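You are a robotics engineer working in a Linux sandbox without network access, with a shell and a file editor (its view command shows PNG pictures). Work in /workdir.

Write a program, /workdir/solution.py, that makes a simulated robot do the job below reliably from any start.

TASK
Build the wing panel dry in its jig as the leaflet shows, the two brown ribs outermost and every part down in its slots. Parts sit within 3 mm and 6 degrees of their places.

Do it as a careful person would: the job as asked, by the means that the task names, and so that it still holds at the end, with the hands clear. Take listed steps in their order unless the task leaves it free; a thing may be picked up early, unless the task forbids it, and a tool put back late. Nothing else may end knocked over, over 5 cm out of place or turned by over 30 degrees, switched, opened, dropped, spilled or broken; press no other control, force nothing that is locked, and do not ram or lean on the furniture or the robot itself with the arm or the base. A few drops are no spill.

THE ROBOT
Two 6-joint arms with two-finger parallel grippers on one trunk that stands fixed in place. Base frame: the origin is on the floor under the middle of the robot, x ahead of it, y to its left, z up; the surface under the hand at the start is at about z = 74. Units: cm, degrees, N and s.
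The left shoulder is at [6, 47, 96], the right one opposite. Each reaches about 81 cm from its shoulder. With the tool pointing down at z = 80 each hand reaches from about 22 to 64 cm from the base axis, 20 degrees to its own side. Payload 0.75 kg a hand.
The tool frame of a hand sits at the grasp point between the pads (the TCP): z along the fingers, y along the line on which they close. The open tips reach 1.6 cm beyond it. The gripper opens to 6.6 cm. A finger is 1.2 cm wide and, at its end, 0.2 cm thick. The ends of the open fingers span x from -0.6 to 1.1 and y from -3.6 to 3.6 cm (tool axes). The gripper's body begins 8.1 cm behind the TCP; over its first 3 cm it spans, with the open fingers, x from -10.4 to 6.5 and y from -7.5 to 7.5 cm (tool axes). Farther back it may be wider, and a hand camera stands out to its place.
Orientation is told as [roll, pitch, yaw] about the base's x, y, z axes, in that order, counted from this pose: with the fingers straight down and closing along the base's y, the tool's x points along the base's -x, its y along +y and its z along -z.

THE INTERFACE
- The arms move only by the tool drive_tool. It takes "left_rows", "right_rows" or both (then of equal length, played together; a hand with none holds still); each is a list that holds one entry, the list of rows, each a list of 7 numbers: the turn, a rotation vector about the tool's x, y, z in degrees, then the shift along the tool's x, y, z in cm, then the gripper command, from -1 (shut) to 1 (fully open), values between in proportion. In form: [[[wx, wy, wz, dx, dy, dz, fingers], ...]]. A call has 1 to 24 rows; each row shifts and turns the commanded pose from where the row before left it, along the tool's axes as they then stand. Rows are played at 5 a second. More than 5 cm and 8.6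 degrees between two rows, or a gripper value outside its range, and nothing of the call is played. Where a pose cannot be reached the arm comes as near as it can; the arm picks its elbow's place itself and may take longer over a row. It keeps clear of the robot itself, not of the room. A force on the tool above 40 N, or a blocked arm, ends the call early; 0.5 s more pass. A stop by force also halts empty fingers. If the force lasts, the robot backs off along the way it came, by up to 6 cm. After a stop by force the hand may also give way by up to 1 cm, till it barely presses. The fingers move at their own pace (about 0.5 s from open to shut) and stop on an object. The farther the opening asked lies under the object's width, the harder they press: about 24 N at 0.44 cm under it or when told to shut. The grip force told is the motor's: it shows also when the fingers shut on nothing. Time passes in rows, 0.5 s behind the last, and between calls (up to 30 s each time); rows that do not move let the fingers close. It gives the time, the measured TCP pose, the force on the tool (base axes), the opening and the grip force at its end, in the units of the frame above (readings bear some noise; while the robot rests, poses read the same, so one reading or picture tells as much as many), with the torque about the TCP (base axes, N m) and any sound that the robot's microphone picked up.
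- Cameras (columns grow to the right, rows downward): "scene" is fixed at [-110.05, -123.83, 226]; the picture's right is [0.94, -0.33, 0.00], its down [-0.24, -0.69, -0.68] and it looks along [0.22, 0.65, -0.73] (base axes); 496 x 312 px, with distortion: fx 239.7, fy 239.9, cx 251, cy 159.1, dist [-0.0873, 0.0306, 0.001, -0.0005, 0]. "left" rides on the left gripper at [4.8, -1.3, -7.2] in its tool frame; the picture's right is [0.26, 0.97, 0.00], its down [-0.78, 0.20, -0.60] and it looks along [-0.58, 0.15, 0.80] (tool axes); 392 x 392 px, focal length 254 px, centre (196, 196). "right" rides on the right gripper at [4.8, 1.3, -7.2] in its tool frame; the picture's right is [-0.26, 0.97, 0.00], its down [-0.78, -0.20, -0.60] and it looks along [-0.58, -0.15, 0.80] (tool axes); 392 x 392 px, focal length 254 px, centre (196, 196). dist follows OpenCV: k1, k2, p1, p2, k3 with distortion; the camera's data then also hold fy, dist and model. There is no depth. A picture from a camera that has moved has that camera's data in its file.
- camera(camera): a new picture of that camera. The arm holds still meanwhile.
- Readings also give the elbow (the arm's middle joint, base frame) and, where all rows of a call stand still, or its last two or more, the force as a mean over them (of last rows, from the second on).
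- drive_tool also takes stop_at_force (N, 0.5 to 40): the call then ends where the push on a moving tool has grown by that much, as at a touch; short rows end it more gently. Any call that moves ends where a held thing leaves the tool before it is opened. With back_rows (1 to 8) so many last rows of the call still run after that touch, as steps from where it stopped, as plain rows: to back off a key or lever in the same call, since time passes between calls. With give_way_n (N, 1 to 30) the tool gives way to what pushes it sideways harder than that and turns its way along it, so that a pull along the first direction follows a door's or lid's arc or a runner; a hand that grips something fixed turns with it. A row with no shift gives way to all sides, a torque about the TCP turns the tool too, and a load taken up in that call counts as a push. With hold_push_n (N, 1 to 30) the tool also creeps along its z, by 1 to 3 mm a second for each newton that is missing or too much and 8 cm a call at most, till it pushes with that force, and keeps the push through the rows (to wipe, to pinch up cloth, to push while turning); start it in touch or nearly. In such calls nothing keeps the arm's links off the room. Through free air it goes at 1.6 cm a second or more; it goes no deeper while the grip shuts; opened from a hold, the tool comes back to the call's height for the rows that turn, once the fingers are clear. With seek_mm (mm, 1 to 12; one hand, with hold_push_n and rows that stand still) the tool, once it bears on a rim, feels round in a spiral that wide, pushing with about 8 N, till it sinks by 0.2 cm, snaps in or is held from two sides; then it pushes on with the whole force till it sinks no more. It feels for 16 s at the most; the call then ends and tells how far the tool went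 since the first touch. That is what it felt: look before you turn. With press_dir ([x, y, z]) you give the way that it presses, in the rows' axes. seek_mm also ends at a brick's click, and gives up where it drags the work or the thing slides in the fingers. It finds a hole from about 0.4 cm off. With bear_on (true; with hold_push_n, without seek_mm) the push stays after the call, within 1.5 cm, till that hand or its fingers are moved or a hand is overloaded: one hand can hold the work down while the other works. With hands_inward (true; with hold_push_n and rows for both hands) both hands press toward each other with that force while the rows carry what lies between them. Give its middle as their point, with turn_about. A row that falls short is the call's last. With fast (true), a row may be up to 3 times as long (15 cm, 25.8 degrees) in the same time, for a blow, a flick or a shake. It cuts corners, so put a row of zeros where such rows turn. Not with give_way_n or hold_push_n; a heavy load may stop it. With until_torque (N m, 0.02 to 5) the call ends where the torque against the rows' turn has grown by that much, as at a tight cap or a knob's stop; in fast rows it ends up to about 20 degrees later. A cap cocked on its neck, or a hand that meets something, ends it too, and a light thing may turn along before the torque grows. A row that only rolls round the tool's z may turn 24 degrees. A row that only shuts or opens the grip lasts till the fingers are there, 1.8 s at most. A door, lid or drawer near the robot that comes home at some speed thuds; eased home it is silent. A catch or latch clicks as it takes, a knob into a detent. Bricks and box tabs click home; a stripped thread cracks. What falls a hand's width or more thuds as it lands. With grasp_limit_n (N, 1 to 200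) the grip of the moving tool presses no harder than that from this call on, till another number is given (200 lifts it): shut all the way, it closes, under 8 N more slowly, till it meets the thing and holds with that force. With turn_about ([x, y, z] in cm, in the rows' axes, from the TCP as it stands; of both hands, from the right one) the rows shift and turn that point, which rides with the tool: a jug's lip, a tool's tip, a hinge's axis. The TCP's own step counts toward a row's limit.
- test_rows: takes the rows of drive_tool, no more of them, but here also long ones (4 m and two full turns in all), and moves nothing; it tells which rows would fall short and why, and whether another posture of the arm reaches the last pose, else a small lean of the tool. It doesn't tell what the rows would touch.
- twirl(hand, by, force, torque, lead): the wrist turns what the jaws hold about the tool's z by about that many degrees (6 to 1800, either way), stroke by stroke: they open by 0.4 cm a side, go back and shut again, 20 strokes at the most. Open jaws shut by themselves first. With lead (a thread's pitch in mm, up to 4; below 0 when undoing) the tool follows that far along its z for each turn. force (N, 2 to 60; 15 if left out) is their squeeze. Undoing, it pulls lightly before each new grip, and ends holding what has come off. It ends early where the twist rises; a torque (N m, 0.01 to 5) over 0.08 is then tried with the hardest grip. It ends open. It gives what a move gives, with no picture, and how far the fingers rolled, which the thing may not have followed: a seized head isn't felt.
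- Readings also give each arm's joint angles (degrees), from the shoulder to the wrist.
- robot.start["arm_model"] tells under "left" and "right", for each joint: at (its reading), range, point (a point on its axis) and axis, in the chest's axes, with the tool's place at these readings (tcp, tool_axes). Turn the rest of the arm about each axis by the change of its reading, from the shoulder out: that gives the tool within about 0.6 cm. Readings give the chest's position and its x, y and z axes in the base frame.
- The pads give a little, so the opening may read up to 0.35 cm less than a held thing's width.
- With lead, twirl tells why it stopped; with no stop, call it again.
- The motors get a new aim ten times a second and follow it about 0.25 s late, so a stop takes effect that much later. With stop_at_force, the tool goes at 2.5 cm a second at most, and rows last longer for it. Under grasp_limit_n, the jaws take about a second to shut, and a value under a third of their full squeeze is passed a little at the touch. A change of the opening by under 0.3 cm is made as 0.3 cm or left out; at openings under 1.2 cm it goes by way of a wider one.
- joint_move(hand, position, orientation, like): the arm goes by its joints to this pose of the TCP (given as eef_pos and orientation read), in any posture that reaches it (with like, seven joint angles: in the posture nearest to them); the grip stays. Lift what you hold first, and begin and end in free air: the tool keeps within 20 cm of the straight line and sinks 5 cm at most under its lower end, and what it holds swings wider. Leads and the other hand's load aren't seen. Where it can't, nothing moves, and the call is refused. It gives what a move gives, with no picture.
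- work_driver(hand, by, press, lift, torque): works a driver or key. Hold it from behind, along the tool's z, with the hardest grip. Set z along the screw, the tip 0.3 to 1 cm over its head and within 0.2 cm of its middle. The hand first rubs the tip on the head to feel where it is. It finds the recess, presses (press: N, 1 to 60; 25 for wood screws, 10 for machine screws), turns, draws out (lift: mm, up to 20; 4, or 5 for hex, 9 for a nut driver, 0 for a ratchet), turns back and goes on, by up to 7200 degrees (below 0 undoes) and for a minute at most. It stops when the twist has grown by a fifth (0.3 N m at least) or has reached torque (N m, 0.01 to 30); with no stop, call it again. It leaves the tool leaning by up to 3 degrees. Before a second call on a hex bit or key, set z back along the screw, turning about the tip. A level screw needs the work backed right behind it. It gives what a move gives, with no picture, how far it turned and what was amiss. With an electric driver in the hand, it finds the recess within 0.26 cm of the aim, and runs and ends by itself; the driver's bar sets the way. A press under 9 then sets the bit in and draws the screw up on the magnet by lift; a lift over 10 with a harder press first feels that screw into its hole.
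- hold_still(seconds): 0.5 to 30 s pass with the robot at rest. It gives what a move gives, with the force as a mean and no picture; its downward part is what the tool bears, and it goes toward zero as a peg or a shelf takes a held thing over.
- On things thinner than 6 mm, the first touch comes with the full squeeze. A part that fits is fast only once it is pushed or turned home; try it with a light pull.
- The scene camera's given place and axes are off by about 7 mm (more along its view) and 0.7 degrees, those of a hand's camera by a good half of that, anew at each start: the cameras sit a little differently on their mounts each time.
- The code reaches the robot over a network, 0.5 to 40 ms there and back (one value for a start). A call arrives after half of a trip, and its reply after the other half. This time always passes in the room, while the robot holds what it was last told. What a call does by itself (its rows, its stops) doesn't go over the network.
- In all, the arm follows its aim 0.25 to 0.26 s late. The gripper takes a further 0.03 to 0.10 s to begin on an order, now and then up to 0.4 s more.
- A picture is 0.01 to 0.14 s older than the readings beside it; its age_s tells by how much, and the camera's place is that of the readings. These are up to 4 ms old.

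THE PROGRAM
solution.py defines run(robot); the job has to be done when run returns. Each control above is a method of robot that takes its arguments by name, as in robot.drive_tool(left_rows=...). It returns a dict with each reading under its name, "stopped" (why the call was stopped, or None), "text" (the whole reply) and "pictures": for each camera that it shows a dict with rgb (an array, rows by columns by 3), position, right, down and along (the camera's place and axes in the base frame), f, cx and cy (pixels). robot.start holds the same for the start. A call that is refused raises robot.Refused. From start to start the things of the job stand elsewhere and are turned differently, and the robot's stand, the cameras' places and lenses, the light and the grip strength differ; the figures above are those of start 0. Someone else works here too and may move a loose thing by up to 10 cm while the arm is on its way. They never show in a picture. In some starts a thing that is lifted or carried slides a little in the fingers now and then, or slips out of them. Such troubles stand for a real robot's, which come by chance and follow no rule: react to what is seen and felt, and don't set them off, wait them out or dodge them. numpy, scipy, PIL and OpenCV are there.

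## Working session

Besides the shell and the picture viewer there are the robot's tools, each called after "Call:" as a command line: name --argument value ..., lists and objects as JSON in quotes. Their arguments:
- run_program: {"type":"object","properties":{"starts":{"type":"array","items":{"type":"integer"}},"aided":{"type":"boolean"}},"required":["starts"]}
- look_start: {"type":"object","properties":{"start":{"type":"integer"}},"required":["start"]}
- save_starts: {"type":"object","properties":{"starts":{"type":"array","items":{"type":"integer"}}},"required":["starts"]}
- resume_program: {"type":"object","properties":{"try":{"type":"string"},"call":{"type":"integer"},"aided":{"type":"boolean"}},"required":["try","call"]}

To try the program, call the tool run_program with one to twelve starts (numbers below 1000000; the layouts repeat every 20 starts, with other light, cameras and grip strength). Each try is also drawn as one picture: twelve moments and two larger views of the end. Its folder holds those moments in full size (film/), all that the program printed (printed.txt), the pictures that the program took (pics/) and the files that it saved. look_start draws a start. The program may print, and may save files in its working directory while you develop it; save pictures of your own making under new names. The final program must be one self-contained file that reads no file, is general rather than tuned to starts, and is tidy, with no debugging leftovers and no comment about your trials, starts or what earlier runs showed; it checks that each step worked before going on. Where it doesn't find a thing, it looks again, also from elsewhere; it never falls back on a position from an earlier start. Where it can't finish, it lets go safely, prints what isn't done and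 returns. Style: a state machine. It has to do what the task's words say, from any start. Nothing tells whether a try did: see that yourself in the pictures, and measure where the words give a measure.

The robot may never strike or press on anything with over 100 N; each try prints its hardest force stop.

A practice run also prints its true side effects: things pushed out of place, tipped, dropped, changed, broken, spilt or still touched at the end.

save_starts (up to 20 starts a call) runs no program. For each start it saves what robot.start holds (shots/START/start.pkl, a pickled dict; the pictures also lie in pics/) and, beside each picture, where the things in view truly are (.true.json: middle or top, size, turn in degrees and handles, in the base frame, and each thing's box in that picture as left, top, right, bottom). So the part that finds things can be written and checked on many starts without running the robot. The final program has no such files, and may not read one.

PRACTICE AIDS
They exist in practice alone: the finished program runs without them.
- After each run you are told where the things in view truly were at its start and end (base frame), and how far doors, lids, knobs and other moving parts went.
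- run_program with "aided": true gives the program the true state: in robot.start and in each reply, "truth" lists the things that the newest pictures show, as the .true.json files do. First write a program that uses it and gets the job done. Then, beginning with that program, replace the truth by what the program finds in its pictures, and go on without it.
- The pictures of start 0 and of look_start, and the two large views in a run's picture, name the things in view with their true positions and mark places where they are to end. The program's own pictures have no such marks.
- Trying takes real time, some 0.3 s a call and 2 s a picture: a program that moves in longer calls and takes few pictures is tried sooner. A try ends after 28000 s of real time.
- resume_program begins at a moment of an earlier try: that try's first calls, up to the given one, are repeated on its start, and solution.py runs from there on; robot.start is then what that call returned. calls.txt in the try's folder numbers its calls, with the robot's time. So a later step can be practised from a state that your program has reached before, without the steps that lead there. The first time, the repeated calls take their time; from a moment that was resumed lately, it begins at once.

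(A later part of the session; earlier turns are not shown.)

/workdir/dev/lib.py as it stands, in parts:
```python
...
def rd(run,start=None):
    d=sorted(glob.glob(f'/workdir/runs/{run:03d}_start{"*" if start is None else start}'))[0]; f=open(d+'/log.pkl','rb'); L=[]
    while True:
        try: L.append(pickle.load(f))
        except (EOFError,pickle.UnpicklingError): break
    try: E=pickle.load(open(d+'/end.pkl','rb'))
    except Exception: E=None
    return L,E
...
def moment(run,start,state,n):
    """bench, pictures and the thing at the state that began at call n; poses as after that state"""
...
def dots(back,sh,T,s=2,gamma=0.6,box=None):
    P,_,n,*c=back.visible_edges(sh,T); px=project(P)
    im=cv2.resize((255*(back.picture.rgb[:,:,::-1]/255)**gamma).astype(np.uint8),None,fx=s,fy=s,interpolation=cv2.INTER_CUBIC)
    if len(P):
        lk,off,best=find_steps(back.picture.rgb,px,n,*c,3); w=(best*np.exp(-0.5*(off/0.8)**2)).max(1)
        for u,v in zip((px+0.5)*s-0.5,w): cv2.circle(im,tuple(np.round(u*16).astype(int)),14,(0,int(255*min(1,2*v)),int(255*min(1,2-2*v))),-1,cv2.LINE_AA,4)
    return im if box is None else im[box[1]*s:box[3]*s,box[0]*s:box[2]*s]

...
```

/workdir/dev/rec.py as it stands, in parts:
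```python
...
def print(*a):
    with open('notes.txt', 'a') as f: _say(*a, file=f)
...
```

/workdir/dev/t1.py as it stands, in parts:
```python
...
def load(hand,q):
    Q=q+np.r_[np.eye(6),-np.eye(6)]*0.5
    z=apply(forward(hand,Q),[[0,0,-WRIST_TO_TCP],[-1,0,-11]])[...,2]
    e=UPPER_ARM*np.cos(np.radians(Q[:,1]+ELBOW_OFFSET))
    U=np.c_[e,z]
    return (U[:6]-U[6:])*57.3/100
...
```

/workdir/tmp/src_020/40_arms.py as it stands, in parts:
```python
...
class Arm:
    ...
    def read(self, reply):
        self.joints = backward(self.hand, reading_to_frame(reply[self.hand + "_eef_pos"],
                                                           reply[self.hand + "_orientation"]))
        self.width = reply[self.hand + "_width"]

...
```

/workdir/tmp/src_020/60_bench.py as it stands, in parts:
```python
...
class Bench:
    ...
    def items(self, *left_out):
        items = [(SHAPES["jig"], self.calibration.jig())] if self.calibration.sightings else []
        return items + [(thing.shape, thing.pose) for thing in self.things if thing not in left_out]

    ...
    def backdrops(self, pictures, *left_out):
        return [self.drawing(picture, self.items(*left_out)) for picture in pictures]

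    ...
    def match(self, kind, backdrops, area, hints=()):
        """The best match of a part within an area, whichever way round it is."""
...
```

View /workdir/runs/020_start101/film.png

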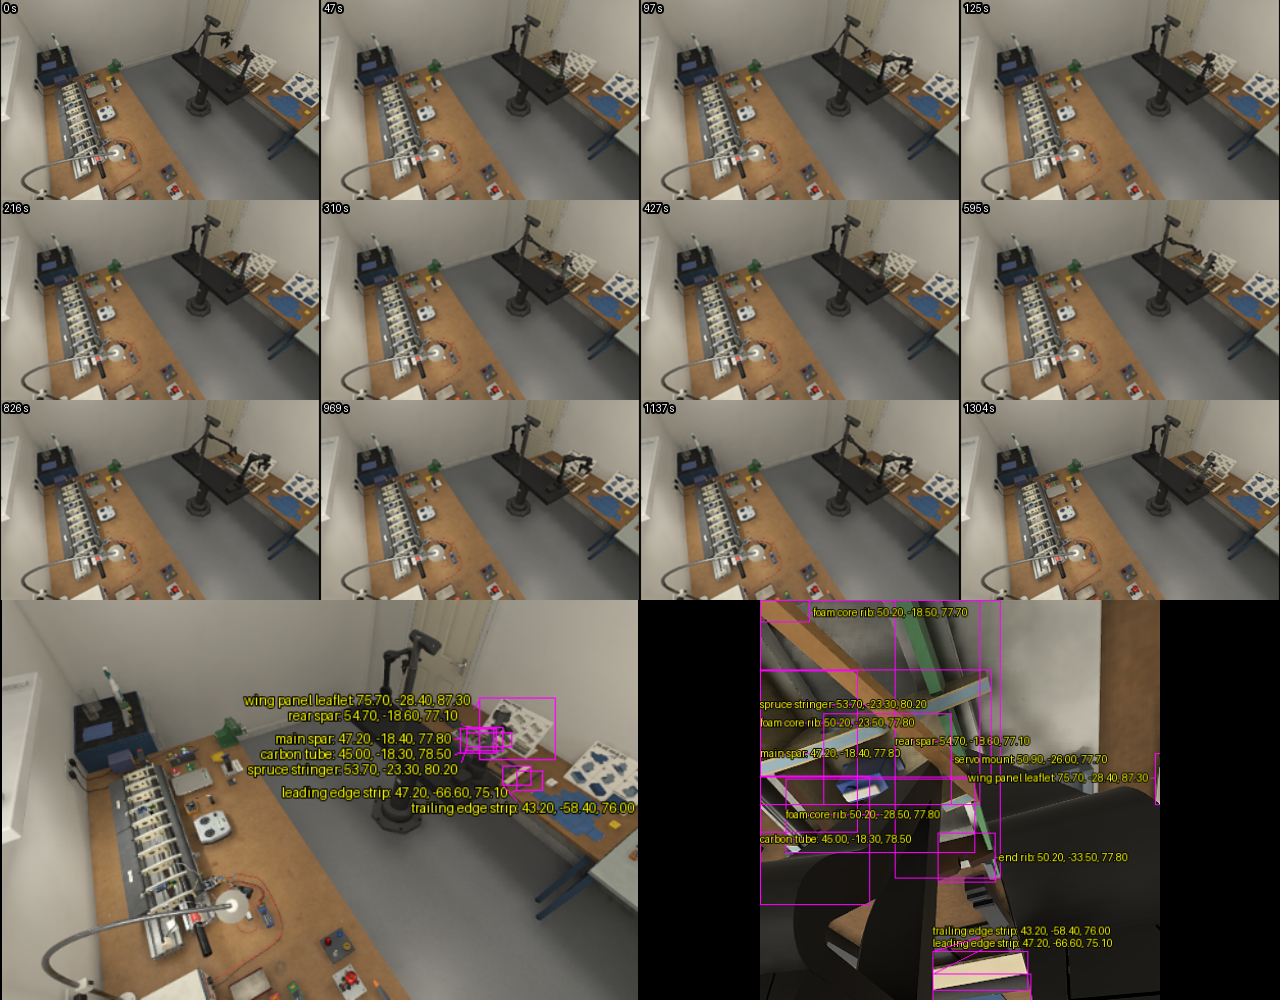

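```bash
cd /workdir && cat > tmp/slides.py <<'E'
import glob,re,numpy as np
np.set_printoptions(suppress=True,precision=2,linewidth=200)
from collections import defaultdict
rows=defaultdict(list)
for f in sorted(glob.glob('runs/01[5-9]_*/notes.txt')+glob.glob('runs/02*/notes.txt')):
    kind=None; at=None; first=False
    for l in open(f):
        m=re.match(r'\[(\d+)\] approach (.*) (left|right) cost .* at \[(.*?)\]',l)
        if m: kind=m[2]; at=np.array(m[4].split(),float); n=m[1]; first=True
        m=re.match(r'   in hand \[(.*?)\] width (.*)',l)
        if m and first: rows[kind].append((f.split('/')[1],n,at,np.array(m[1].split(),float),float(m[2]))); first=False
for k,R in rows.items():
    T=np.array([r[3] for r in R]); print(k,len(R),'pivot pct 50/90/99/max',np.percentile(np.abs(T[:,4]),[50,90,99,100]))
    for r in R:
        if abs(r[3][4])>(3 if 'rib' not in k and 'servo' not in k else 5) or abs(r[3][2])>0.5: print('    ',r)
E
python3 tmp/slides.py | sed 's/array//g'
```

```text
main spar 48 pivot pct 50/90/99/max [0.21 0.56 3.05 4.46]
     ('018_start43', '69', ([-0. , -1.3,  1.3]), ([-0.12, -0.03, -0.13, -0.63,  4.46, -0.1 ]), 0.4)
rear spar 48 pivot pct 50/90/99/max [0.16 0.54 2.22 3.04]
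     ('020_start109', '101', ([-0.  , -3.7 ,  0.71]), ([ 0.06,  0.01, -0.01, -0.27,  3.04,  0.02]), 0.4)
end rib 138 pivot pct 50/90/99/max [ 0.34  1.13  6.   15.81]
     ('018_start57', '139', ([1.35, 0.  , 1.16]), ([ 0.06, -0.02, -0.15, -0.04, -5.12,  0.03]), 0.49)
     ('018_start59', '162', ([-1.9 ,  0.  ,  1.16]), ([ 0.66,  0.06, -0.53,  2.44,  6.52,  0.17]), 0.54)
     ('018_start59', '188', ([1.35, 0.  , 1.  ]), ([ 0.31,  0.03, -0.58, -0.19, -0.58,  0.57]), 0.51)
     ('019_start67', '186', ([1.35, 0.  , 1.  ]), ([ -0.01,   0.02,  -0.25,  -0.32, -15.81,   0.08]), 0.48)
foam rib 395 pivot pct 50/90/99/max [0.42 1.95 4.69 5.36]
     ('015_start1', '479', ([1.35, 0.  , 1.  ]), ([ 0.08,  0.03, -0.37,  0.22, -5.22,  0.41]), 0.48)
     ('016_start32', '295', ([1.35, 0.  , 1.08]), ([ 0.32,  0.05, -0.92, -0.19, -3.52, -0.03]), 0.48)
     ('018_start48', '434', ([1.35, 0.  , 1.22]), ([ 0.04,  0.02, -0.45, -0.6 , -5.11,  0.17]), 0.49)
     ('019_start69', '390', ([1.35, 0.  , 1.08]), ([-0.12,  0.02, -1.09, -0.68, -5.36,  0.18]), 0.49)
     ('020_start106', '255', ([1.35, 0.  , 1.  ]), ([-0.17, -0.  , -1.38, -0.5 ,  2.01, -0.3 ]), 0.49)
     ('020_start108', '328', ([1.35, 0.  , 1.08]), ([ 0.29,  0.02, -0.96, -0.11,  3.71, -0.02]), 0.48)
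servo mount 146 pivot pct 50/90/99/max [0.33 1.94 3.36 4.03]
carbon tube 52 pivot pct 50/90/99/max [0.52 1.17 3.07 3.51]
     ('018_start41', '573', ([0.  , 2.5 , 0.15]), ([-0.35, -0.  ,  0.87,  0.09,  1.96,  0.38]), 0.9)
     ('018_start48', '568', ([0.  , 2.5 , 0.23]), ([ 0.15,  0.03,  0.89, -0.47, -0.08,  0.08]), 0.87)
     ('019_start67', '622', ([0.  , 2.5 , 0.15]), ([ 0.01,  0.01, -0.09,  0.06,  3.51,  0.25]), 0.87)
     ('020_start106', '628', ([0.  , 2.5 , 0.15]), ([ 1.1 , -0.01,  1.19,  0.23, -1.06, -0.06]), 0.66)
     ('020_start111', '608', ([-0.  , -2.5 ,  0.15]), ([ 0.61,  0.04,  0.74,  0.15,  0.27, -0.14]), 0.68)
stringer 47 pivot pct 50/90/99/max [0.27 1.27 4.27 5.2 ]
     ('018_start48', '603', ([0.  , 2.5 , 0.21]), ([-0.07,  0.04,  0.01, -1.01,  5.2 ,  0.62]), 0.49)
     ('018_start57', '650', ([-0.  , -6.3 ,  0.13]), ([-0.19, -0.01,  0.13, -0.17,  3.13,  0.25]), 0.49)
     ('019_start60', '752', ([ -0.  , -11.3 ,   0.21]), ([ 0.06, -0.03,  0.12, -0.09,  3.18, -0.15]), 0.48)
     ('020_start110', '562', ([-0.  , -7.5 ,  0.13]), ([-0.48,  0.01,  0.51, -0.25, -1.07,  0.1 ]), 0.49)
leading edge 75 pivot pct 50/90/99/max [0.29 1.13 2.54 2.67]
     ('018_start44', '609', ([-0.  , -2.5 ,  0.45]), ([-0.19,  0.  ,  0.72, -0.72, -2.67,  0.2 ]), 1.62)
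trailing edge 53 pivot pct 50/90/99/max [0.39 2.3  6.04 7.06]
     ('018_start48', '689', ([-0.  , -6.3 ,  0.16]), ([ 0.05,  0.01, -0.21,  0.84, -7.06, -0.14]), 3.61)
     ('018_start53', '771', ([-0.  , -2.5 ,  0.08]), ([-0.09, -0.03, -0.09, -0.11,  4.04, -0.54]), 3.64)
     ('018_start59', '786', ([-0.  , -6.3 ,  0.08]), ([-0.06,  0.02, -0.01,  0.58,  3.5 ,  0.18]), 3.65)
     ('019_start60', '948', ([0. , 3.7, 0. ]), ([ 0.01,  0.01, -0.03,  0.1 , -3.67, -0.12]), 3.63)
     ('019_start60', '969', ([ -0.  , -12.5 ,   0.08]), ([ 7.51,  0.04,  1.72, -1.49,  5.09,  0.58]), 3.63)
```

```bash
cd /workdir && grep -v '^     ' runs/020_start102/notes.txt | sed -n '/SEAT \[ *5[45].* 76.15\]/,$p' | awk '/examined carbon/{exit} {print}' | grep -v "missing {}\|^\[[0-9]*\] \(insert\|release\|carry\|pick\|inspect\|aim\)\|   width" | cut -c1-150 | head -230
```

```text
   SEAT [54.67 -4.36 76.15] OK
[161] approach end rib left cost 0.3 lean 12 at [1.35 0.   1.08] [50.95 21.45 76.  ] up [0. 0. 1.] heading 2
   located end rib 0.33 260 [-0.02  0.01  0.05  0.38  0.6  -0.3 ] max [0.03 0.04 0.12]
   TROUBLE 1 the end rib is not where it was
[166] survey
   missing {'rib holder': 1}
   found end rib [50.94 21.47 75.97] up [0.   0.01 1.  ] heading 2
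[172] approach end rib left cost 0.3 lean 12 at [1.35 0.   1.08] [50.94 21.47 75.97] up [0.   0.01 1.  ] heading 2
   located end rib 0.11 251 [-0.31 -0.68 -0.11 -0.22  0.4  -0.1 ] max [0.28 0.7  0.17]
   TROUBLE 2 the end rib is not where it was
[174] survey
   missing {'foam rib': 1}
   found end rib [50.95 21.45 76.03] up [0. 0. 1.] heading 2
   found end rib [50.54 31.95 76.06] up [0. 0. 1.] heading 2
   found rib holder [50.79 28.44 74.65] up [0. 0. 1.] heading 2
[180] approach end rib left cost 0.4 lean 12 at [1.35 0.   1.08] [50.54 31.95 76.06] up [0. 0. 1.] heading 2
   located end rib 0.31 196 [ 0.02 -0.03  0.05 -1.01  0.21  0.11] max [0.03 0.04 0.08]
   located end rib 0.45 254 [ 0.06 -0.   -0.1  -0.29 -0.29 -0.07] max [0.06 0.02 0.14]
   in hand [ 0.03 -0.   -0.11 -0.3   0.29 -0.01] width 0.5
   located end rib 0.44 259 [ 0.03 -0.06  0.06 -0.39  0.12  0.49] max [0.04 0.11 0.08]
   SEAT [50.42 10.7  76.15] OK
[206] approach end rib left cost 5.3 lean 0 at [-1.9  0.   1. ] [50.95 21.45 76.03] up [0. 0. 1.] heading 2
   located end rib 0.32 232 [-0.03 -0.01  0.04 -0.55  0.05 -0.02] max [0.03 0.02 0.05]
   TROUBLE 1 the end rib is not where it was
[210] survey
   missing {'rib holder': 1, 'foam rib': 1}
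   found end rib [50.93 21.45 76.02] up [0. 0. 1.] heading 2
[216] approach end rib left cost 5.7 lean 0 at [-1.9  0.   1. ] [50.93 21.45 76.02] up [0. 0. 1.] heading 2
   located end rib 0.13 234 [-0.38  1.07 -0.17  8.13  1.71 -0.86] max [0.43 1.14 0.43]
   TROUBLE 2 the end rib is not where it was
[218] survey
   missing {'foam rib': 1}
   found end rib [50.94 21.45 76.07] up [ 0.   -0.01  1.  ] heading 2
   found foam rib [50.66 28.42 76.07] up [ 0. -0.  1.] heading 2
   found foam rib [50.23 38.92 76.  ] up [ 0. -0.  1.] heading 2
   found rib holder [50.8  28.45 74.66] up [ 0. -0.  1.] heading 2
   found foam rib [51.07 17.99 76.18] up [-0.   -0.02  1.  ] heading 2
[224] approach end rib left cost 5.7 lean 0 at [-1.9  0.   1. ] [50.94 21.45 76.07] up [ 0.   -0.01  1.  ] heading 2
   located end rib 0.31 229 [-0.06 -0.01  0.09 -0.19  0.28  0.  ] max [0.06 0.01 0.12]
   located end rib 0.46 143 [ 0.13 -0.   -0.07 -0.13 -0.45  0.03] max [0.01 0.13 0.12]
   in hand [ 0.12  0.   -0.08 -0.13  0.45  0.03] width 0.5
   located end rib 0.32 210 [-0.01  0.02 -0.04 -0.17  0.23  0.07] max [0.03 0.01 0.06]
   rest [31.    2.   74.67] 
[249] approach end rib right cost 0.9 lean 12 at [1.35 0.   1.68] [30.97  2.   76.15] up [-0. -0.  1.] heading 90
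   located end rib 0.43 257 [ 0.07 -0.02 -0.08  0.11 -0.12  0.16] max [0.04 0.07 0.09]
   located end rib 0.45 242 [-0.05  0.01 -0.01  0.07  0.38  0.22] max [0.05 0.04 0.05]
   in hand [ 0.04  0.01 -0.01 -0.11  0.38  0.2 ] width 0.5
   located end rib 0.42 325 [ 0.05  0.02  0.   -0.04 -0.01  0.18] max [0.05 0.04 0.  ]
   SEAT [ 49.98 -19.29  76.15] OK
   TROUBLE 1 a foam rib was not found
[284] survey
   missing {'rib holder': 1}
   found foam rib [50.81 24.97 76.02] up [ 0. -0.  1.] heading 2
[305] approach foam rib left cost 0.8 lean 12 at [1.35 0.   1.08] [50.81 24.97 76.02] up [ 0. -0.  1.] heading 2
   located foam rib 0.39 424 [-0.   -0.11  0.05 -2.15  0.65  0.33] max [0.03 0.15 0.14]
   located foam rib 0.46 414 [-0.01 -0.02 -0.    0.28 -0.64  0.21] max [0.05 0.05 0.08]
   in hand [ 0.02 -0.02  0.02 -0.32 -0.64  0.14] width 0.5
   located foam rib 0.33 521 [ 0.05 -0.05  0.05 -0.78  0.11  0.17] max [0.06 0.07 0.07]
   SEAT [50.35  5.71 76.15] OK
[338] approach foam rib left cost 1.6 lean 24 at [1.35 0.   1.16] [51.07 17.99 76.18] up [-0.   -0.02  1.  ] heading 2
   located foam rib 0.36 441 [ 0.   -0.19 -0.07 -3.    0.3   0.57] max [0.02 0.26 0.13]
   located foam rib 0.4 436 [-0.03 -0.03 -0.02  0.06 -0.37  0.25] max [0.05 0.06 0.07]
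   in hand [ 0.04 -0.02  0.   -0.15 -0.37  0.2 ] width 0.5
   located foam rib 0.36 481 [ 0.07 -0.11  0.03 -0.85  0.07 -0.08] max [0.08 0.12 0.04]
   SEAT [50.27  0.71 76.15] OK
[368] approach foam rib left cost 5.3 lean 0 at [1.35 0.   1.  ] [50.23 38.92 76.  ] up [ 0. -0.  1.] heading 2
   located foam rib 0.44 326 [ 0.    0.23  0.16  3.78  0.06 -0.64] max [0.01 0.31 0.18]
   located foam rib 0.63 226 [ 0.01 -0.04  0.23 -0.04  0.24  0.11] max [0.05 0.02 0.26]
   in hand [ 0.01  0.04  0.22 -0.04 -0.24  0.11] width 0.5
   located foam rib 0.38 293 [-0.78 -0.08  1.24  1.63  4.    0.59] max [0.22 0.8  1.71]
   rest [31.    2.   74.67] 
[393] approach foam rib right cost 0.2 lean 12 at [1.35 0.   1.08] [31.12  1.32 77.42] up [-0.07  0.03  1.  ] heading 91
   located foam rib 0.42 434 [ 0.28 -0.14  0.26  0.14  0.5  -0.02] max [0.15 0.33 0.29]
  STOPPED 405 stopped in row 3 (right hand): the held thing left the tool; the commanded pose is now the measured one
   INTERRUPTED stopped in row 3 (right hand): the held thing left the tool; the commanded pose is now the measured one
   TROUBLE 1 stopped in row 3 (right hand): the held thing left the tool; the commanded pose is now the measured one
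[405] recover
   TROUBLE 2 the foam rib is not where it was
[409] survey
   match_standing foam rib 0.18 341 [31.72  1.4  74.21] [0.12 0.08 0.99]
   match_fallen foam rib 0.61 670 [32.89  1.88 74.9 ] [-0.    1.   -0.02]
   missing {'rib holder': 1}
   found foam rib [32.89  1.88 74.9 ] up [-0.    1.   -0.02] heading -75
[423] approach foam rib left cost 5.7 lean 12 at [-1.9   0.    1.08] [50.34 35.46 76.09] up [ 0.01 -0.    1.  ] heading 2
   located foam rib 0.34 343 [ 0.01  0.24  0.03 -0.08 -0.12 -0.17] max [0.01 0.26 0.05]
   located foam rib 0.51 216 [ 0.07  0.    0.13 -0.21 -0.19  0.23] max [0.04 0.07 0.15]
   in hand [ 0.09  0.    0.11 -0.16  0.19  0.27] width 0.5
   located foam rib 0.49 250 [-0.05  0.18  0.31  2.6   1.02 -0.32] max [0.21 0.05 0.44]
   rest [28. -8. 74.] 
[449] approach foam rib right cost 0.5 lean 0 at [1.35 0.   1.  ] [28.11 -7.98 75.82] up [-0.02  0.05  1.  ] heading -90
   located foam rib 0.58 266 [-0.01 -0.22  0.03 -6.25  0.43  0.72] max [0.3  0.02 0.1 ]
   located foam rib 0.56 394 [ 0.27 -0.   -0.32 -0.02 -1.71 -0.12] max [0.27 0.02 0.52]
   in hand [ 0.23  0.   -0.29 -0.02  1.71 -0.12] width 0.5
   located foam rib 0.46 441 [ 0.05  0.07  0.02 -0.22 -0.17  0.08] max [0.05 0.09 0.04]
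   SEAT [ 50.05 -14.29  76.15] OK
[483] approach foam rib left cost 5.6 lean 12 at [-1.9   0.    1.08] [50.66 28.42 76.07] up [ 0. -0.  1.] heading 2
   located foam rib 0.42 369 [-0.01  0.17  0.08 -1.6   0.29 -0.13] max [0.01 0.26 0.12]
   located foam rib 0.52 243 [-0.    0.03 -0.04  0.63  0.42  0.09] max [0.04 0.02 0.09]
   in hand [ 0.    0.01 -0.03 -0.64  0.42 -0.04] width 0.5
   located foam rib 0.4 333 [-0.13 -0.1   0.12 -2.22 -0.16  0.22] max [0.13 0.14 0.15]
   rest [28. -8. 74.] 
[509] approach foam rib right cost 0.3 lean 12 at [1.35 0.   1.08] [27.96 -7.87 75.63] up [ 0.   -0.04  1.  ] heading -90
   located foam rib 0.5 415 [-0.08  0.14 -0.12  2.6   0.84  0.07] max [0.14 0.08 0.24]
   located foam rib 0.51 356 [ 0.03 -0.02  0.   -0.22 -1.03  0.02] max [0.03 0.02 0.12]
   in hand [-0.01 -0.01  0.02  0.21 -1.03  0.06] width 0.5
   located foam rib 0.41 517 [-0.03  0.03  0.   -0.08  0.13 -0.05] max [0.03 0.04 0.02]
   SEAT [50.13 -9.29 76.15] OK
[540] examine
   examined foam rib [32.89  1.94 74.9 ] up [ 0.    1.   -0.09] heading -91
   TROUBLE 1 the foam rib is not where it was
[546] survey
   missing {'rib holder': 1, 'foam rib': 1}
   TROUBLE 2 a foam rib was not found
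[561] survey
   missing {'rib holder': 1, 'foam rib': 1}
   TROUBLE 3 a foam rib was not found
[577] survey
   match_standing foam rib 0.13 180 [31.74  1.55 74.32] [ 0.11 -0.    0.99]
   match_fallen foam rib 0.42 296 [32.87  1.89 74.77] [ 0.    1.   -0.08]
   missing {'rib holder': 1}
   found foam rib [32.87  1.89 74.77] up [ 0.    1.   -0.08] heading -90
   TROUBLE 4 the foam rib is not where it was
[599] survey
   match_standing foam rib 0.18 332 [31.62  1.42 74.28] [ 0.07 -0.03  1.  ]
   match_fallen foam rib 0.55 479 [32.91  1.89 74.91] [-0.    1.   -0.02]
   missing {'rib holder': 1}
   found foam rib [32.91  1.89 74.91] up [-0.    1.   -0.02] heading -77
[614] examine
   match_standing foam rib 0.42 720 [32.88  1.86 74.85] [-0.01  1.    0.05]
   match_fallen foam rib 0.42 724 [32.88  1.86 74.85] [-0.01  1.    0.06]
   examined foam rib [32.88  1.86 74.85] up [-0.01  1.    0.05] heading 79
   TROUBLE 5 the foam rib is not where it was
[620] survey
   match_standing foam rib 0.15 307 [31.64  1.4  74.19] [ 0.11 -0.01  0.99]
   match_fallen foam rib 0.48 537 [32.86  1.89 74.85] [-0.    1.   -0.06]
   missing {'rib holder': 1}
   found foam rib [32.86  1.89 74.85] up [-0.    1.   -0.06] heading -85
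   TROUBLE 6 the foam rib is not where it was
[635] survey
   match_standing foam rib 0.18 308 [31.62  1.4  74.26] [0.1  0.04 0.99]
   match_fallen foam rib 0.42 536 [32.85  1.9  74.85] [-0.    1.   -0.01]
   missing {'rib holder': 1}
   found foam rib [32.85  1.9  74.85] up [-0.    1.   -0.01] heading -69
[649] examine
   match_standing foam rib 0.5 766 [32.87  1.88 75.07] [0.03 1.   0.04]
   match_fallen foam rib 0.5 765 [32.87  1.88 75.08] [0.03 1.   0.05]
   examined foam rib [32.87  1.88 75.07] up [0.03 1.   0.04] heading 124
[655] approach foam rib left cost 16.2 lean 90 at [-1.3  -0.09  1.47] [32.87  1.88 75.07] up [0.03 1.   0.04] heading 124
   located foam rib 0.44 211 [ 0.07 -0.02 -0.02  0.81  0.06 -0.62] max [0.03 0.08 0.11]
[665] hold_out
   located foam rib 0.45 465 [-0.09 -0.02  0.06  2.26 -1.71 -1.25] max [0.21 0.36 0.08]
   in hand [ 0.1  -0.03 -0.1  -2.76  1.25 -0.64] width 2.88
[669] take_over
   located foam rib 0.3 286 [ 0.24 -0.12  0.16 -0.98  0.    0.08] max [0.31 0.07 0.03]
   INTERRUPTED the fingers missed the foam rib
   TROUBLE 7 the fingers missed the foam rib
[682] recover
[685] hold_out
   located foam rib 0.51 383 [-0.01  0.   -0.   -0.86 -0.08  0.06] max [0.03 0.02 0.04]
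   in hand [ 0.02  0.    0.02  0.76 -0.03 -0.4 ] width 2.88
[691] take_over
   located foam rib 0.28 220 [-0.06  0.13  0.12 -0.24  0.16 -0.02] max [0.05 0.07 0.2 ]
   INTERRUPTED the fingers missed the foam rib
   TROUBLE 8 the fingers missed the foam rib
[704] recover
[707] hold_out
   located foam rib 0.47 397 [ 0.01  0.02 -0.   -0.19  0.02  0.15] max [0.03 0.01 0.03]
   in hand [ 0.   -0.    0.02  0.18 -0.14 -0.06] width 2.88
[713] take_over
   located foam rib 0.41 294 [-0.13 -0.02  0.11 -0.35  0.11 -0.13] max [0.03 0.17 0.06]
   INTERRUPTED the fingers missed the foam rib
   TROUBLE 9 the fingers missed the foam rib
[725] recover
[728] hold_out
   located foam rib 0.48 508 [ 0.   -0.06  0.01  0.36 -0.09 -0.18] max [0.05 0.05 0.06]
   in hand [-0.02 -0.01 -0.06 -0.36  0.17  0.07] width 2.88
[734] take_over
   located foam rib 0.3 283 [ 0.18 -0.01  0.15 -0.01  0.37  0.32] max [0.26 0.05 0.1 ]
   INTERRUPTED the fingers missed the foam rib
   TROUBLE 10 the fingers missed the foam rib
[747] recover
   located foam rib 0.47 209 [-0.01  0.02 -0.01 -0.25  0.06  0.09] max [0.02 0.01 0.04]
   in hand [ 0.02  0.01  0.02  0.26 -0.08 -0.04] width 2.88
   located foam rib 0.43 194 [ 0.09 -0.42 -0.08  0.68  0.99  0.53] max [0.19 0.16 0.51]
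   TROUBLE 11 the foam rib did not go into its slots
   rest [31.36  1.86 75.61] 
[763] approach foam rib left cost 16.4 lean 90 at [-3.95 -0.17  1.47] [32.81  2.   75.23] up [0.04 1.   0.03] heading 142
   located foam rib 0.5 202 [-0.09 -0.04 -0.04  0.32  0.11 -0.25] max [0.05 0.09 0.08]
[774] hold_out
   located foam rib 0.44 392 [-0.1  -0.18 -0.04  1.18  0.46 -3.43] max [0.1  0.47 0.42]
   in hand [ 0.09  0.    0.02 -1.05  3.43  0.7 ] width 2.91
[779] take_over
   located foam rib 0.37 247 [-0.18  0.11  0.03  0.76  0.12 -0.1 ] max [0.18 0.13 0.05]
   located foam rib 0.65 212 [ 0.06  0.03 -0.17  0.18  0.56  0.13] max [0.06 0.08 0.24]
   in hand [ 0.12 -0.03 -0.16  0.15 -0.56  0.17] width 0.5
   located foam rib 0.57 310 [-0.2   0.    0.39 -5.37  1.83  1.08] max [0.23 0.23 0.63]
   rest [ 36. -18.  74.] 
[808] approach foam rib right cost 2.0 lean 12 at [1.35 0.   1.08] [ 36.1  -17.82  75.89] up [-0.03 -0.09  1.  ] heading -74
   located foam rib 0.52 396 [ 0.1   0.21 -0.28  5.47 -1.34 -0.58] max [0.27 0.07 0.49]
   located foam rib 0.5 391 [ 0.01 -0.02 -0.06 -0.36 -0.76 -0.19] max [0.03 0.04 0.15]
   in hand [ 0.01 -0.02 -0.04  0.39 -0.76 -0.12] width 0.5
   located foam rib 0.4 507 [-0.02  0.07  0.03 -0.11  0.4   0.22] max [0.02 0.1  0.08]
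   SEAT [50.2  -4.29 76.15] OK
[838] approach servo mount left cost 0.9 lean 24 at [-1.    0.    1.26] [34.28 31.92 75.5 ] up [ 0.01 -0.    1.  ] heading 69
   located servo mount 0.55 298 [ 0.03  0.07 -0.11  0.5  -0.29  0.78] max [0.11 0.1  0.15]
   located servo mount 0.39 295 [ 0.01  0.01 -0.03  0.15  1.53 -0.06] max [0.09 0.02 0.12]
   in hand [ 0.04 -0.01 -0.02  0.11 -1.53 -0.12] width 1.15
   located servo mount 0.39 253 [ 0.14  0.04  0.03  1.25 -0.36  0.38] max [0.15 0.07 0.1 ]
   SEAT [51.03  3.19 76.15] OK
[870] approach servo mount left cost 5.4 lean 0 at [-1.   0.   1.1] [36.93 41.42 75.43] up [0.01 0.   1.  ] heading 72
   located servo mount 0.59 306 [ 0.02  0.08 -0.02  0.56 -0.11  0.55] max [0.11 0.07 0.05]
   located servo mount 0.55 213 [-0.03  0.01  0.07 -0.44  0.14  0.04] max [0.03 0.03 0.09]
   in hand [-0.03 -0.01  0.07 -0.44 -0.14  0.04] width 1.15
   located servo mount 0.61 275 [-0.05 -0.1  -0.04  0.46 -0.18  0.09] max [0.13 0.06 0.07]
   rest [33.    2.   74.67] 
[895] approach servo mount right cost 0.2 lean 12 at [-1.    0.    1.18] [33.12  1.94 76.08] up [0.   0.01 1.  ] heading 90
   located servo mount 0.59 307 [ 0.04 -0.03 -0.06  0.27  0.09 -0.84] max [0.08 0.07 0.07]
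   located servo mount 0.51 288 [ 0.01  0.   -0.03 -0.18 -0.12  0.04] max [0.01 0.01 0.05]
   in hand [ 0.    0.01 -0.04  0.17 -0.12  0.08] width 1.15
   located servo mount 0.32 308 [ 0.12  0.15  0.01  0.13  0.12 -0.4 ] max [0.13 0.17 0.02]
   SEAT [ 50.81 -11.8   76.15] OK
[930] examine
```

```bash
cd /workdir && cat > tmp/v.py <<'E'
exec(open('/workdir/dev/lib.py').read())
L,E=rd(20,102)
for n in list(range(676,684))+list(range(697,706))+list(range(400,407)):
    nm,k,r=L[n]
    if isinstance(r,dict) and nm!='camera': print(n,nm,list(k)[0],r['left_width'],r['right_width'],r['left_wrist_force'],r['right_wrist_force'],r['stopped'])
S=pickle.load(open('/workdir/runs/020_start102/snaps.pkl','rb')); print([(s['n'],s['state']) for s in S if 380<s['n']<400 or 660<s['n']<700])
ims=[]
for state,n in (('inspect',390),('approach',393),('take_over',669),('take_over',691)):
    b,P,th,s=moment(20,102,state,n)
    if state=='take_over': th.pose=[x for x in S if x['n']>n][0]['things'][s['index']][1]
    p=P[0]; ims.append(dots(b.backdrops([p],th)[0],th.shape,th.pose,s=2,gamma=0.8)[:,:])
cv2.imwrite('tmp/v.png',cv2.resize(np.vstack([np.hstack(ims[:2]),np.hstack(ims[2:4])]),None,fx=.8,fy=.8,interpolation=cv2.INTER_AREA))
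E
python3 tmp/v.py; sed -n '/^\[368\]/,/^\[405\]/p' runs/020_start102/notes.txt | cut -c1-150; sed -n '/^\[669\]/,/^\[682\]/p' runs/020_start102/notes.txt | cut -c1-150
```

```text
676 drive_tool right_rows 2.88 2.58 [-2.2, 1.8, 0.1] [-3.6, -2.8, 1.6] None
677 drive_tool right_rows 2.88 2.6 [-1.7, 5.0, -2.4] [-4.1, -8.3, 6.2] None
678 drive_tool right_rows 2.88 2.6 [-2.1, 4.4, -2.8] [7.5, -2.5, 3.0] None
679 drive_tool right_rows 2.88 2.58 [-0.8, 4.8, -2.2] [6.4, -2.3, 2.1] None
680 drive_tool right_rows 2.88 2.55 [-0.4, 4.1, -1.4] [-0.2, -5.7, 0.7] None
681 drive_tool right_rows 2.88 2.58 [-0.7, 2.1, -1.4] [-3.5, -4.1, 2.2] None
682 drive_tool right_rows 2.88 0.0 [-0.6, 1.7, -0.4] [-1.8, -2.3, 0.2] None
683 drive_tool right_rows 2.88 0.0 [-0.6, 1.9, -0.6] [-2.7, -1.2, 0.2] None
697 drive_tool right_rows 2.88 2.49 [2.3, -3.0, -1.4] [1.8, 0.2, -0.6] None
698 drive_tool right_rows 2.88 2.49 [0.8, -2.7, -3.0] [3.4, -0.4, 3.4] None
699 drive_tool right_rows 2.88 2.55 [-0.7, 2.7, -5.1] [4.2, -4.7, 7.0] None
700 drive_tool right_rows 2.88 2.55 [-1.1, 2.6, -4.6] [6.5, -3.6, 2.8] None
701 drive_tool right_rows 2.88 2.55 [-2.8, 2.9, -3.7] [7.0, -3.3, 4.4] None
702 drive_tool right_rows 2.88 2.49 [-2.7, 3.3, -2.8] [0.3, -6.6, 5.6] None
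703 drive_tool right_rows 2.88 2.52 [-0.6, 1.4, -1.6] [4.0, 0.6, 0.4] None
704 drive_tool right_rows 2.88 0.0 [-0.3, 1.1, -2.1] [1.5, 0.8, -1.1] None
705 drive_tool right_rows 2.88 0.0 [-0.5, -0.4, -1.4] [4.1, 1.9, -1.7] None
400 drive_tool right_rows 6.55 1.71 [3.4, 0.5, 0.3] [-0.5, 0.3, -0.7] None
401 drive_tool right_rows 6.55 1.71 [2.6, 0.5, 0.8] [-2.8, -5.4, 0.4] None
402 drive_tool right_rows 6.55 1.71 [2.9, 0.2, 0.6] [0.8, 1.0, 2.3] None
403 drive_tool right_rows 6.55 1.71 [2.4, 0.1, 0.7] [1.5, 3.6, -1.6] None
404 drive_tool right_rows 6.55 0.5 [3.1, 0.3, -1.0] [-1.3, -1.0, 0.2] None
405 drive_tool right_rows 6.55 0.0 [2.6, 0.5, 1.7] [-0.8, -1.2, 0.0] stopped in row 3 (right hand): the held thing left the tool; the commanded pose is now the measured one
406 drive_tool right_rows 6.55 0.0 [-1.2, -0.2, -0.9] [0.8, 0.5, -3.8] None
[(381, 'insert'), (387, 'release'), (390, 'inspect'), (393, 'approach'), (398, 'pick'), (665, 'carry'), (665, 'hold_out'), (669, 'take_over'), (682, 'recover'), (685, 'carry'), (685, 'hold_out'), (691, 'take_over')]
[368] approach foam rib left cost 5.3 lean 0 at [1.35 0.   1.  ] [50.23 38.92 76.  ] up [ 0. -0.  1.] heading 2
   located foam rib 0.44 326 [ 0.    0.23  0.16  3.78  0.06 -0.64] max [0.01 0.31 0.18]
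[372] pick
     375 z 78.16 miss [ 0.04  0.1  -0.02] [0.06 0.02 0.27]
     376 z 75.65 miss [-0.03  0.08 -0.04] [0.05 0.19 0.3 ]
     379 z 79.17 miss [ 0.01 -0.05 -0.  ] [-0.21 -0.08 -0.08]
   width 0.5 grasp [0.   0.   0.07 0.   0.1  0.  ]
[379] carry
[380] aim
   located foam rib 0.63 226 [ 0.01 -0.04  0.23 -0.04  0.24  0.11] max [0.05 0.02 0.26]
   in hand [ 0.01  0.04  0.22 -0.04 -0.24  0.11] width 0.5
[381] insert
     382 z 77.18 miss [ 0.03  0.08 -0.08] [-0.05 -0.09 -0.04]
     383 z 76.68 miss [ 0.14 -0.22 -0.04] [-0.26 -0.29 -0.03]
     384 z 76.53 miss [ 0.12 -0.04  0.08] [-0.04  0.1   0.18]
     385 z 76.53 miss [ 0.1  -0.03  0.02] [-0.05 -0.1  -0.02]
     386 z 76.53 miss [-0.03 -0.01  0.03] [ 0.15 -0.01 -0.13]
     387 z 75.08 miss [-0.01 -0.05  0.37] [ 0.07 -0.04 -0.17]
[387] release
[390] inspect
   located foam rib 0.38 293 [-0.78 -0.08  1.24  1.63  4.    0.59] max [0.22 0.8  1.71]
   rest [31.    2.   74.67] 
[393] approach foam rib right cost 0.2 lean 12 at [1.35 0.   1.08] [31.12  1.32 77.42] up [-0.07  0.03  1.  ] heading 91
   located foam rib 0.42 434 [ 0.28 -0.14  0.26  0.14  0.5  -0.02] max [0.15 0.33 0.29]
[398] pick
     401 z 79.88 miss [-0.12 -0.08  0.02] [-0.19  0.19 -0.02]
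     402 z 77.12 miss [-0.02  0.04  0.11] [-0.07  0.03  0.04]
  STOPPED 405 stopped in row 3 (right hand): the held thing left the tool; the commanded pose is now the measured one
   INTERRUPTED stopped in row 3 (right hand): the held thing left the tool; the commanded pose is now the measured one
   TROUBLE 1 stopped in row 3 (right hand): the held thing left the tool; the commanded pose is now the measured one
[405] recover
[669] take_over
     672 z 87.88 miss [ 0.01 -0.05 -0.17] [-0.18  0.03 -0.03]
   located foam rib 0.3 286 [ 0.24 -0.12  0.16 -0.98  0.    0.08] max [0.31 0.07 0.03]
     676 z 85.28 miss [-0.03 -0.    0.07] [ 0.09 -0.25  0.39]
     677 z 83.67 miss [ 1.28 -0.99  0.43] [ 0.54 -0.32 -1.55]
     678 z 83.85 miss [ 1.31 -0.95  0.13] [ 0.45 -0.35 -1.76]
     679 z 83.77 miss [ 1.18 -0.97  0.2 ] [ 0.37 -0.07 -1.96]
     680 z 83.92 miss [ 1.07 -1.02  0.02] [-0.12  0.12 -1.61]
   INTERRUPTED the fingers missed the foam rib
   TROUBLE 7 the fingers missed the foam rib
[682] recover
```

View /workdir/tmp/v.png

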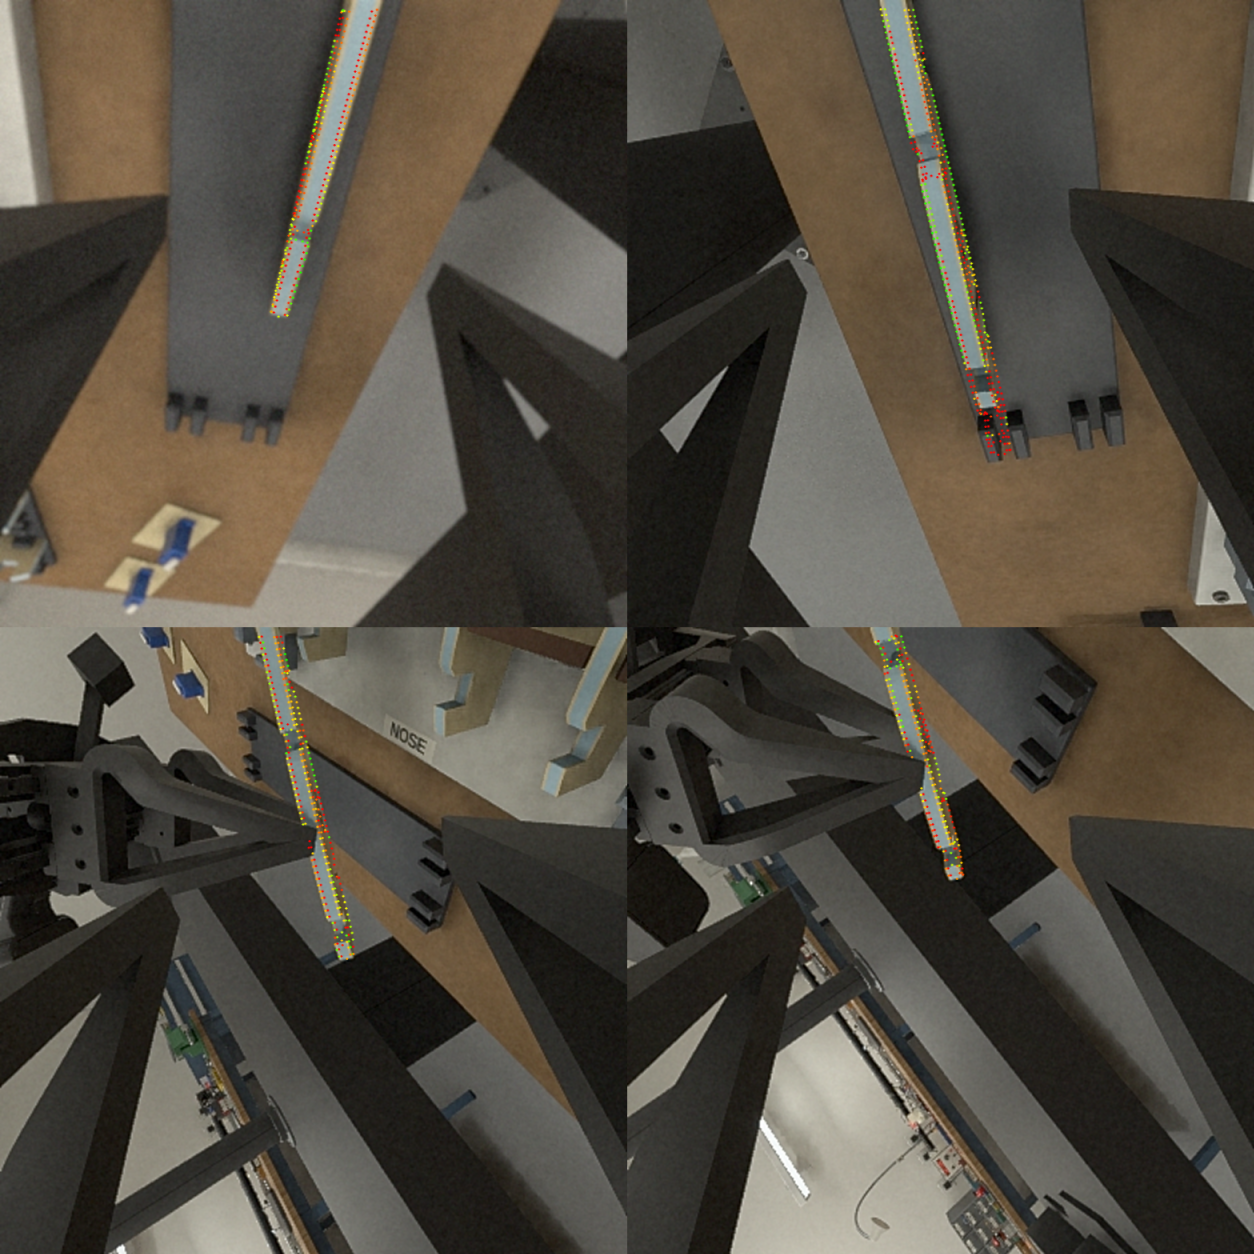

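```bash
cd /workdir && ls && wc -l src/*.py && cat mk && diff -r src tmp/src_020 && echo same
```

```text
__pycache__
dev
explib.py
explib2.py
kin.py
mk
pics
plan1.py
plan2.py
plan3.py
runs
shots
solution.py
src
start0
tmp
tools.py
   227 src/10_frames.py
   266 src/20_shapes.py
   405 src/30_vision.py
   158 src/40_arms.py
   148 src/50_room.py
   288 src/60_bench.py
   272 src/70_plan.py
   550 src/90_builder.py
  2314 total
#!/bin/sh
# ./mk dev|final
cd /workdir
if [ "$1" = final ]; then cat src/*.py > solution.py; else cat src/*.py dev/rec.py dev/watch.py $2 > solution.py; fi
python3 -m py_compile solution.py && wc -l solution.py
same
```

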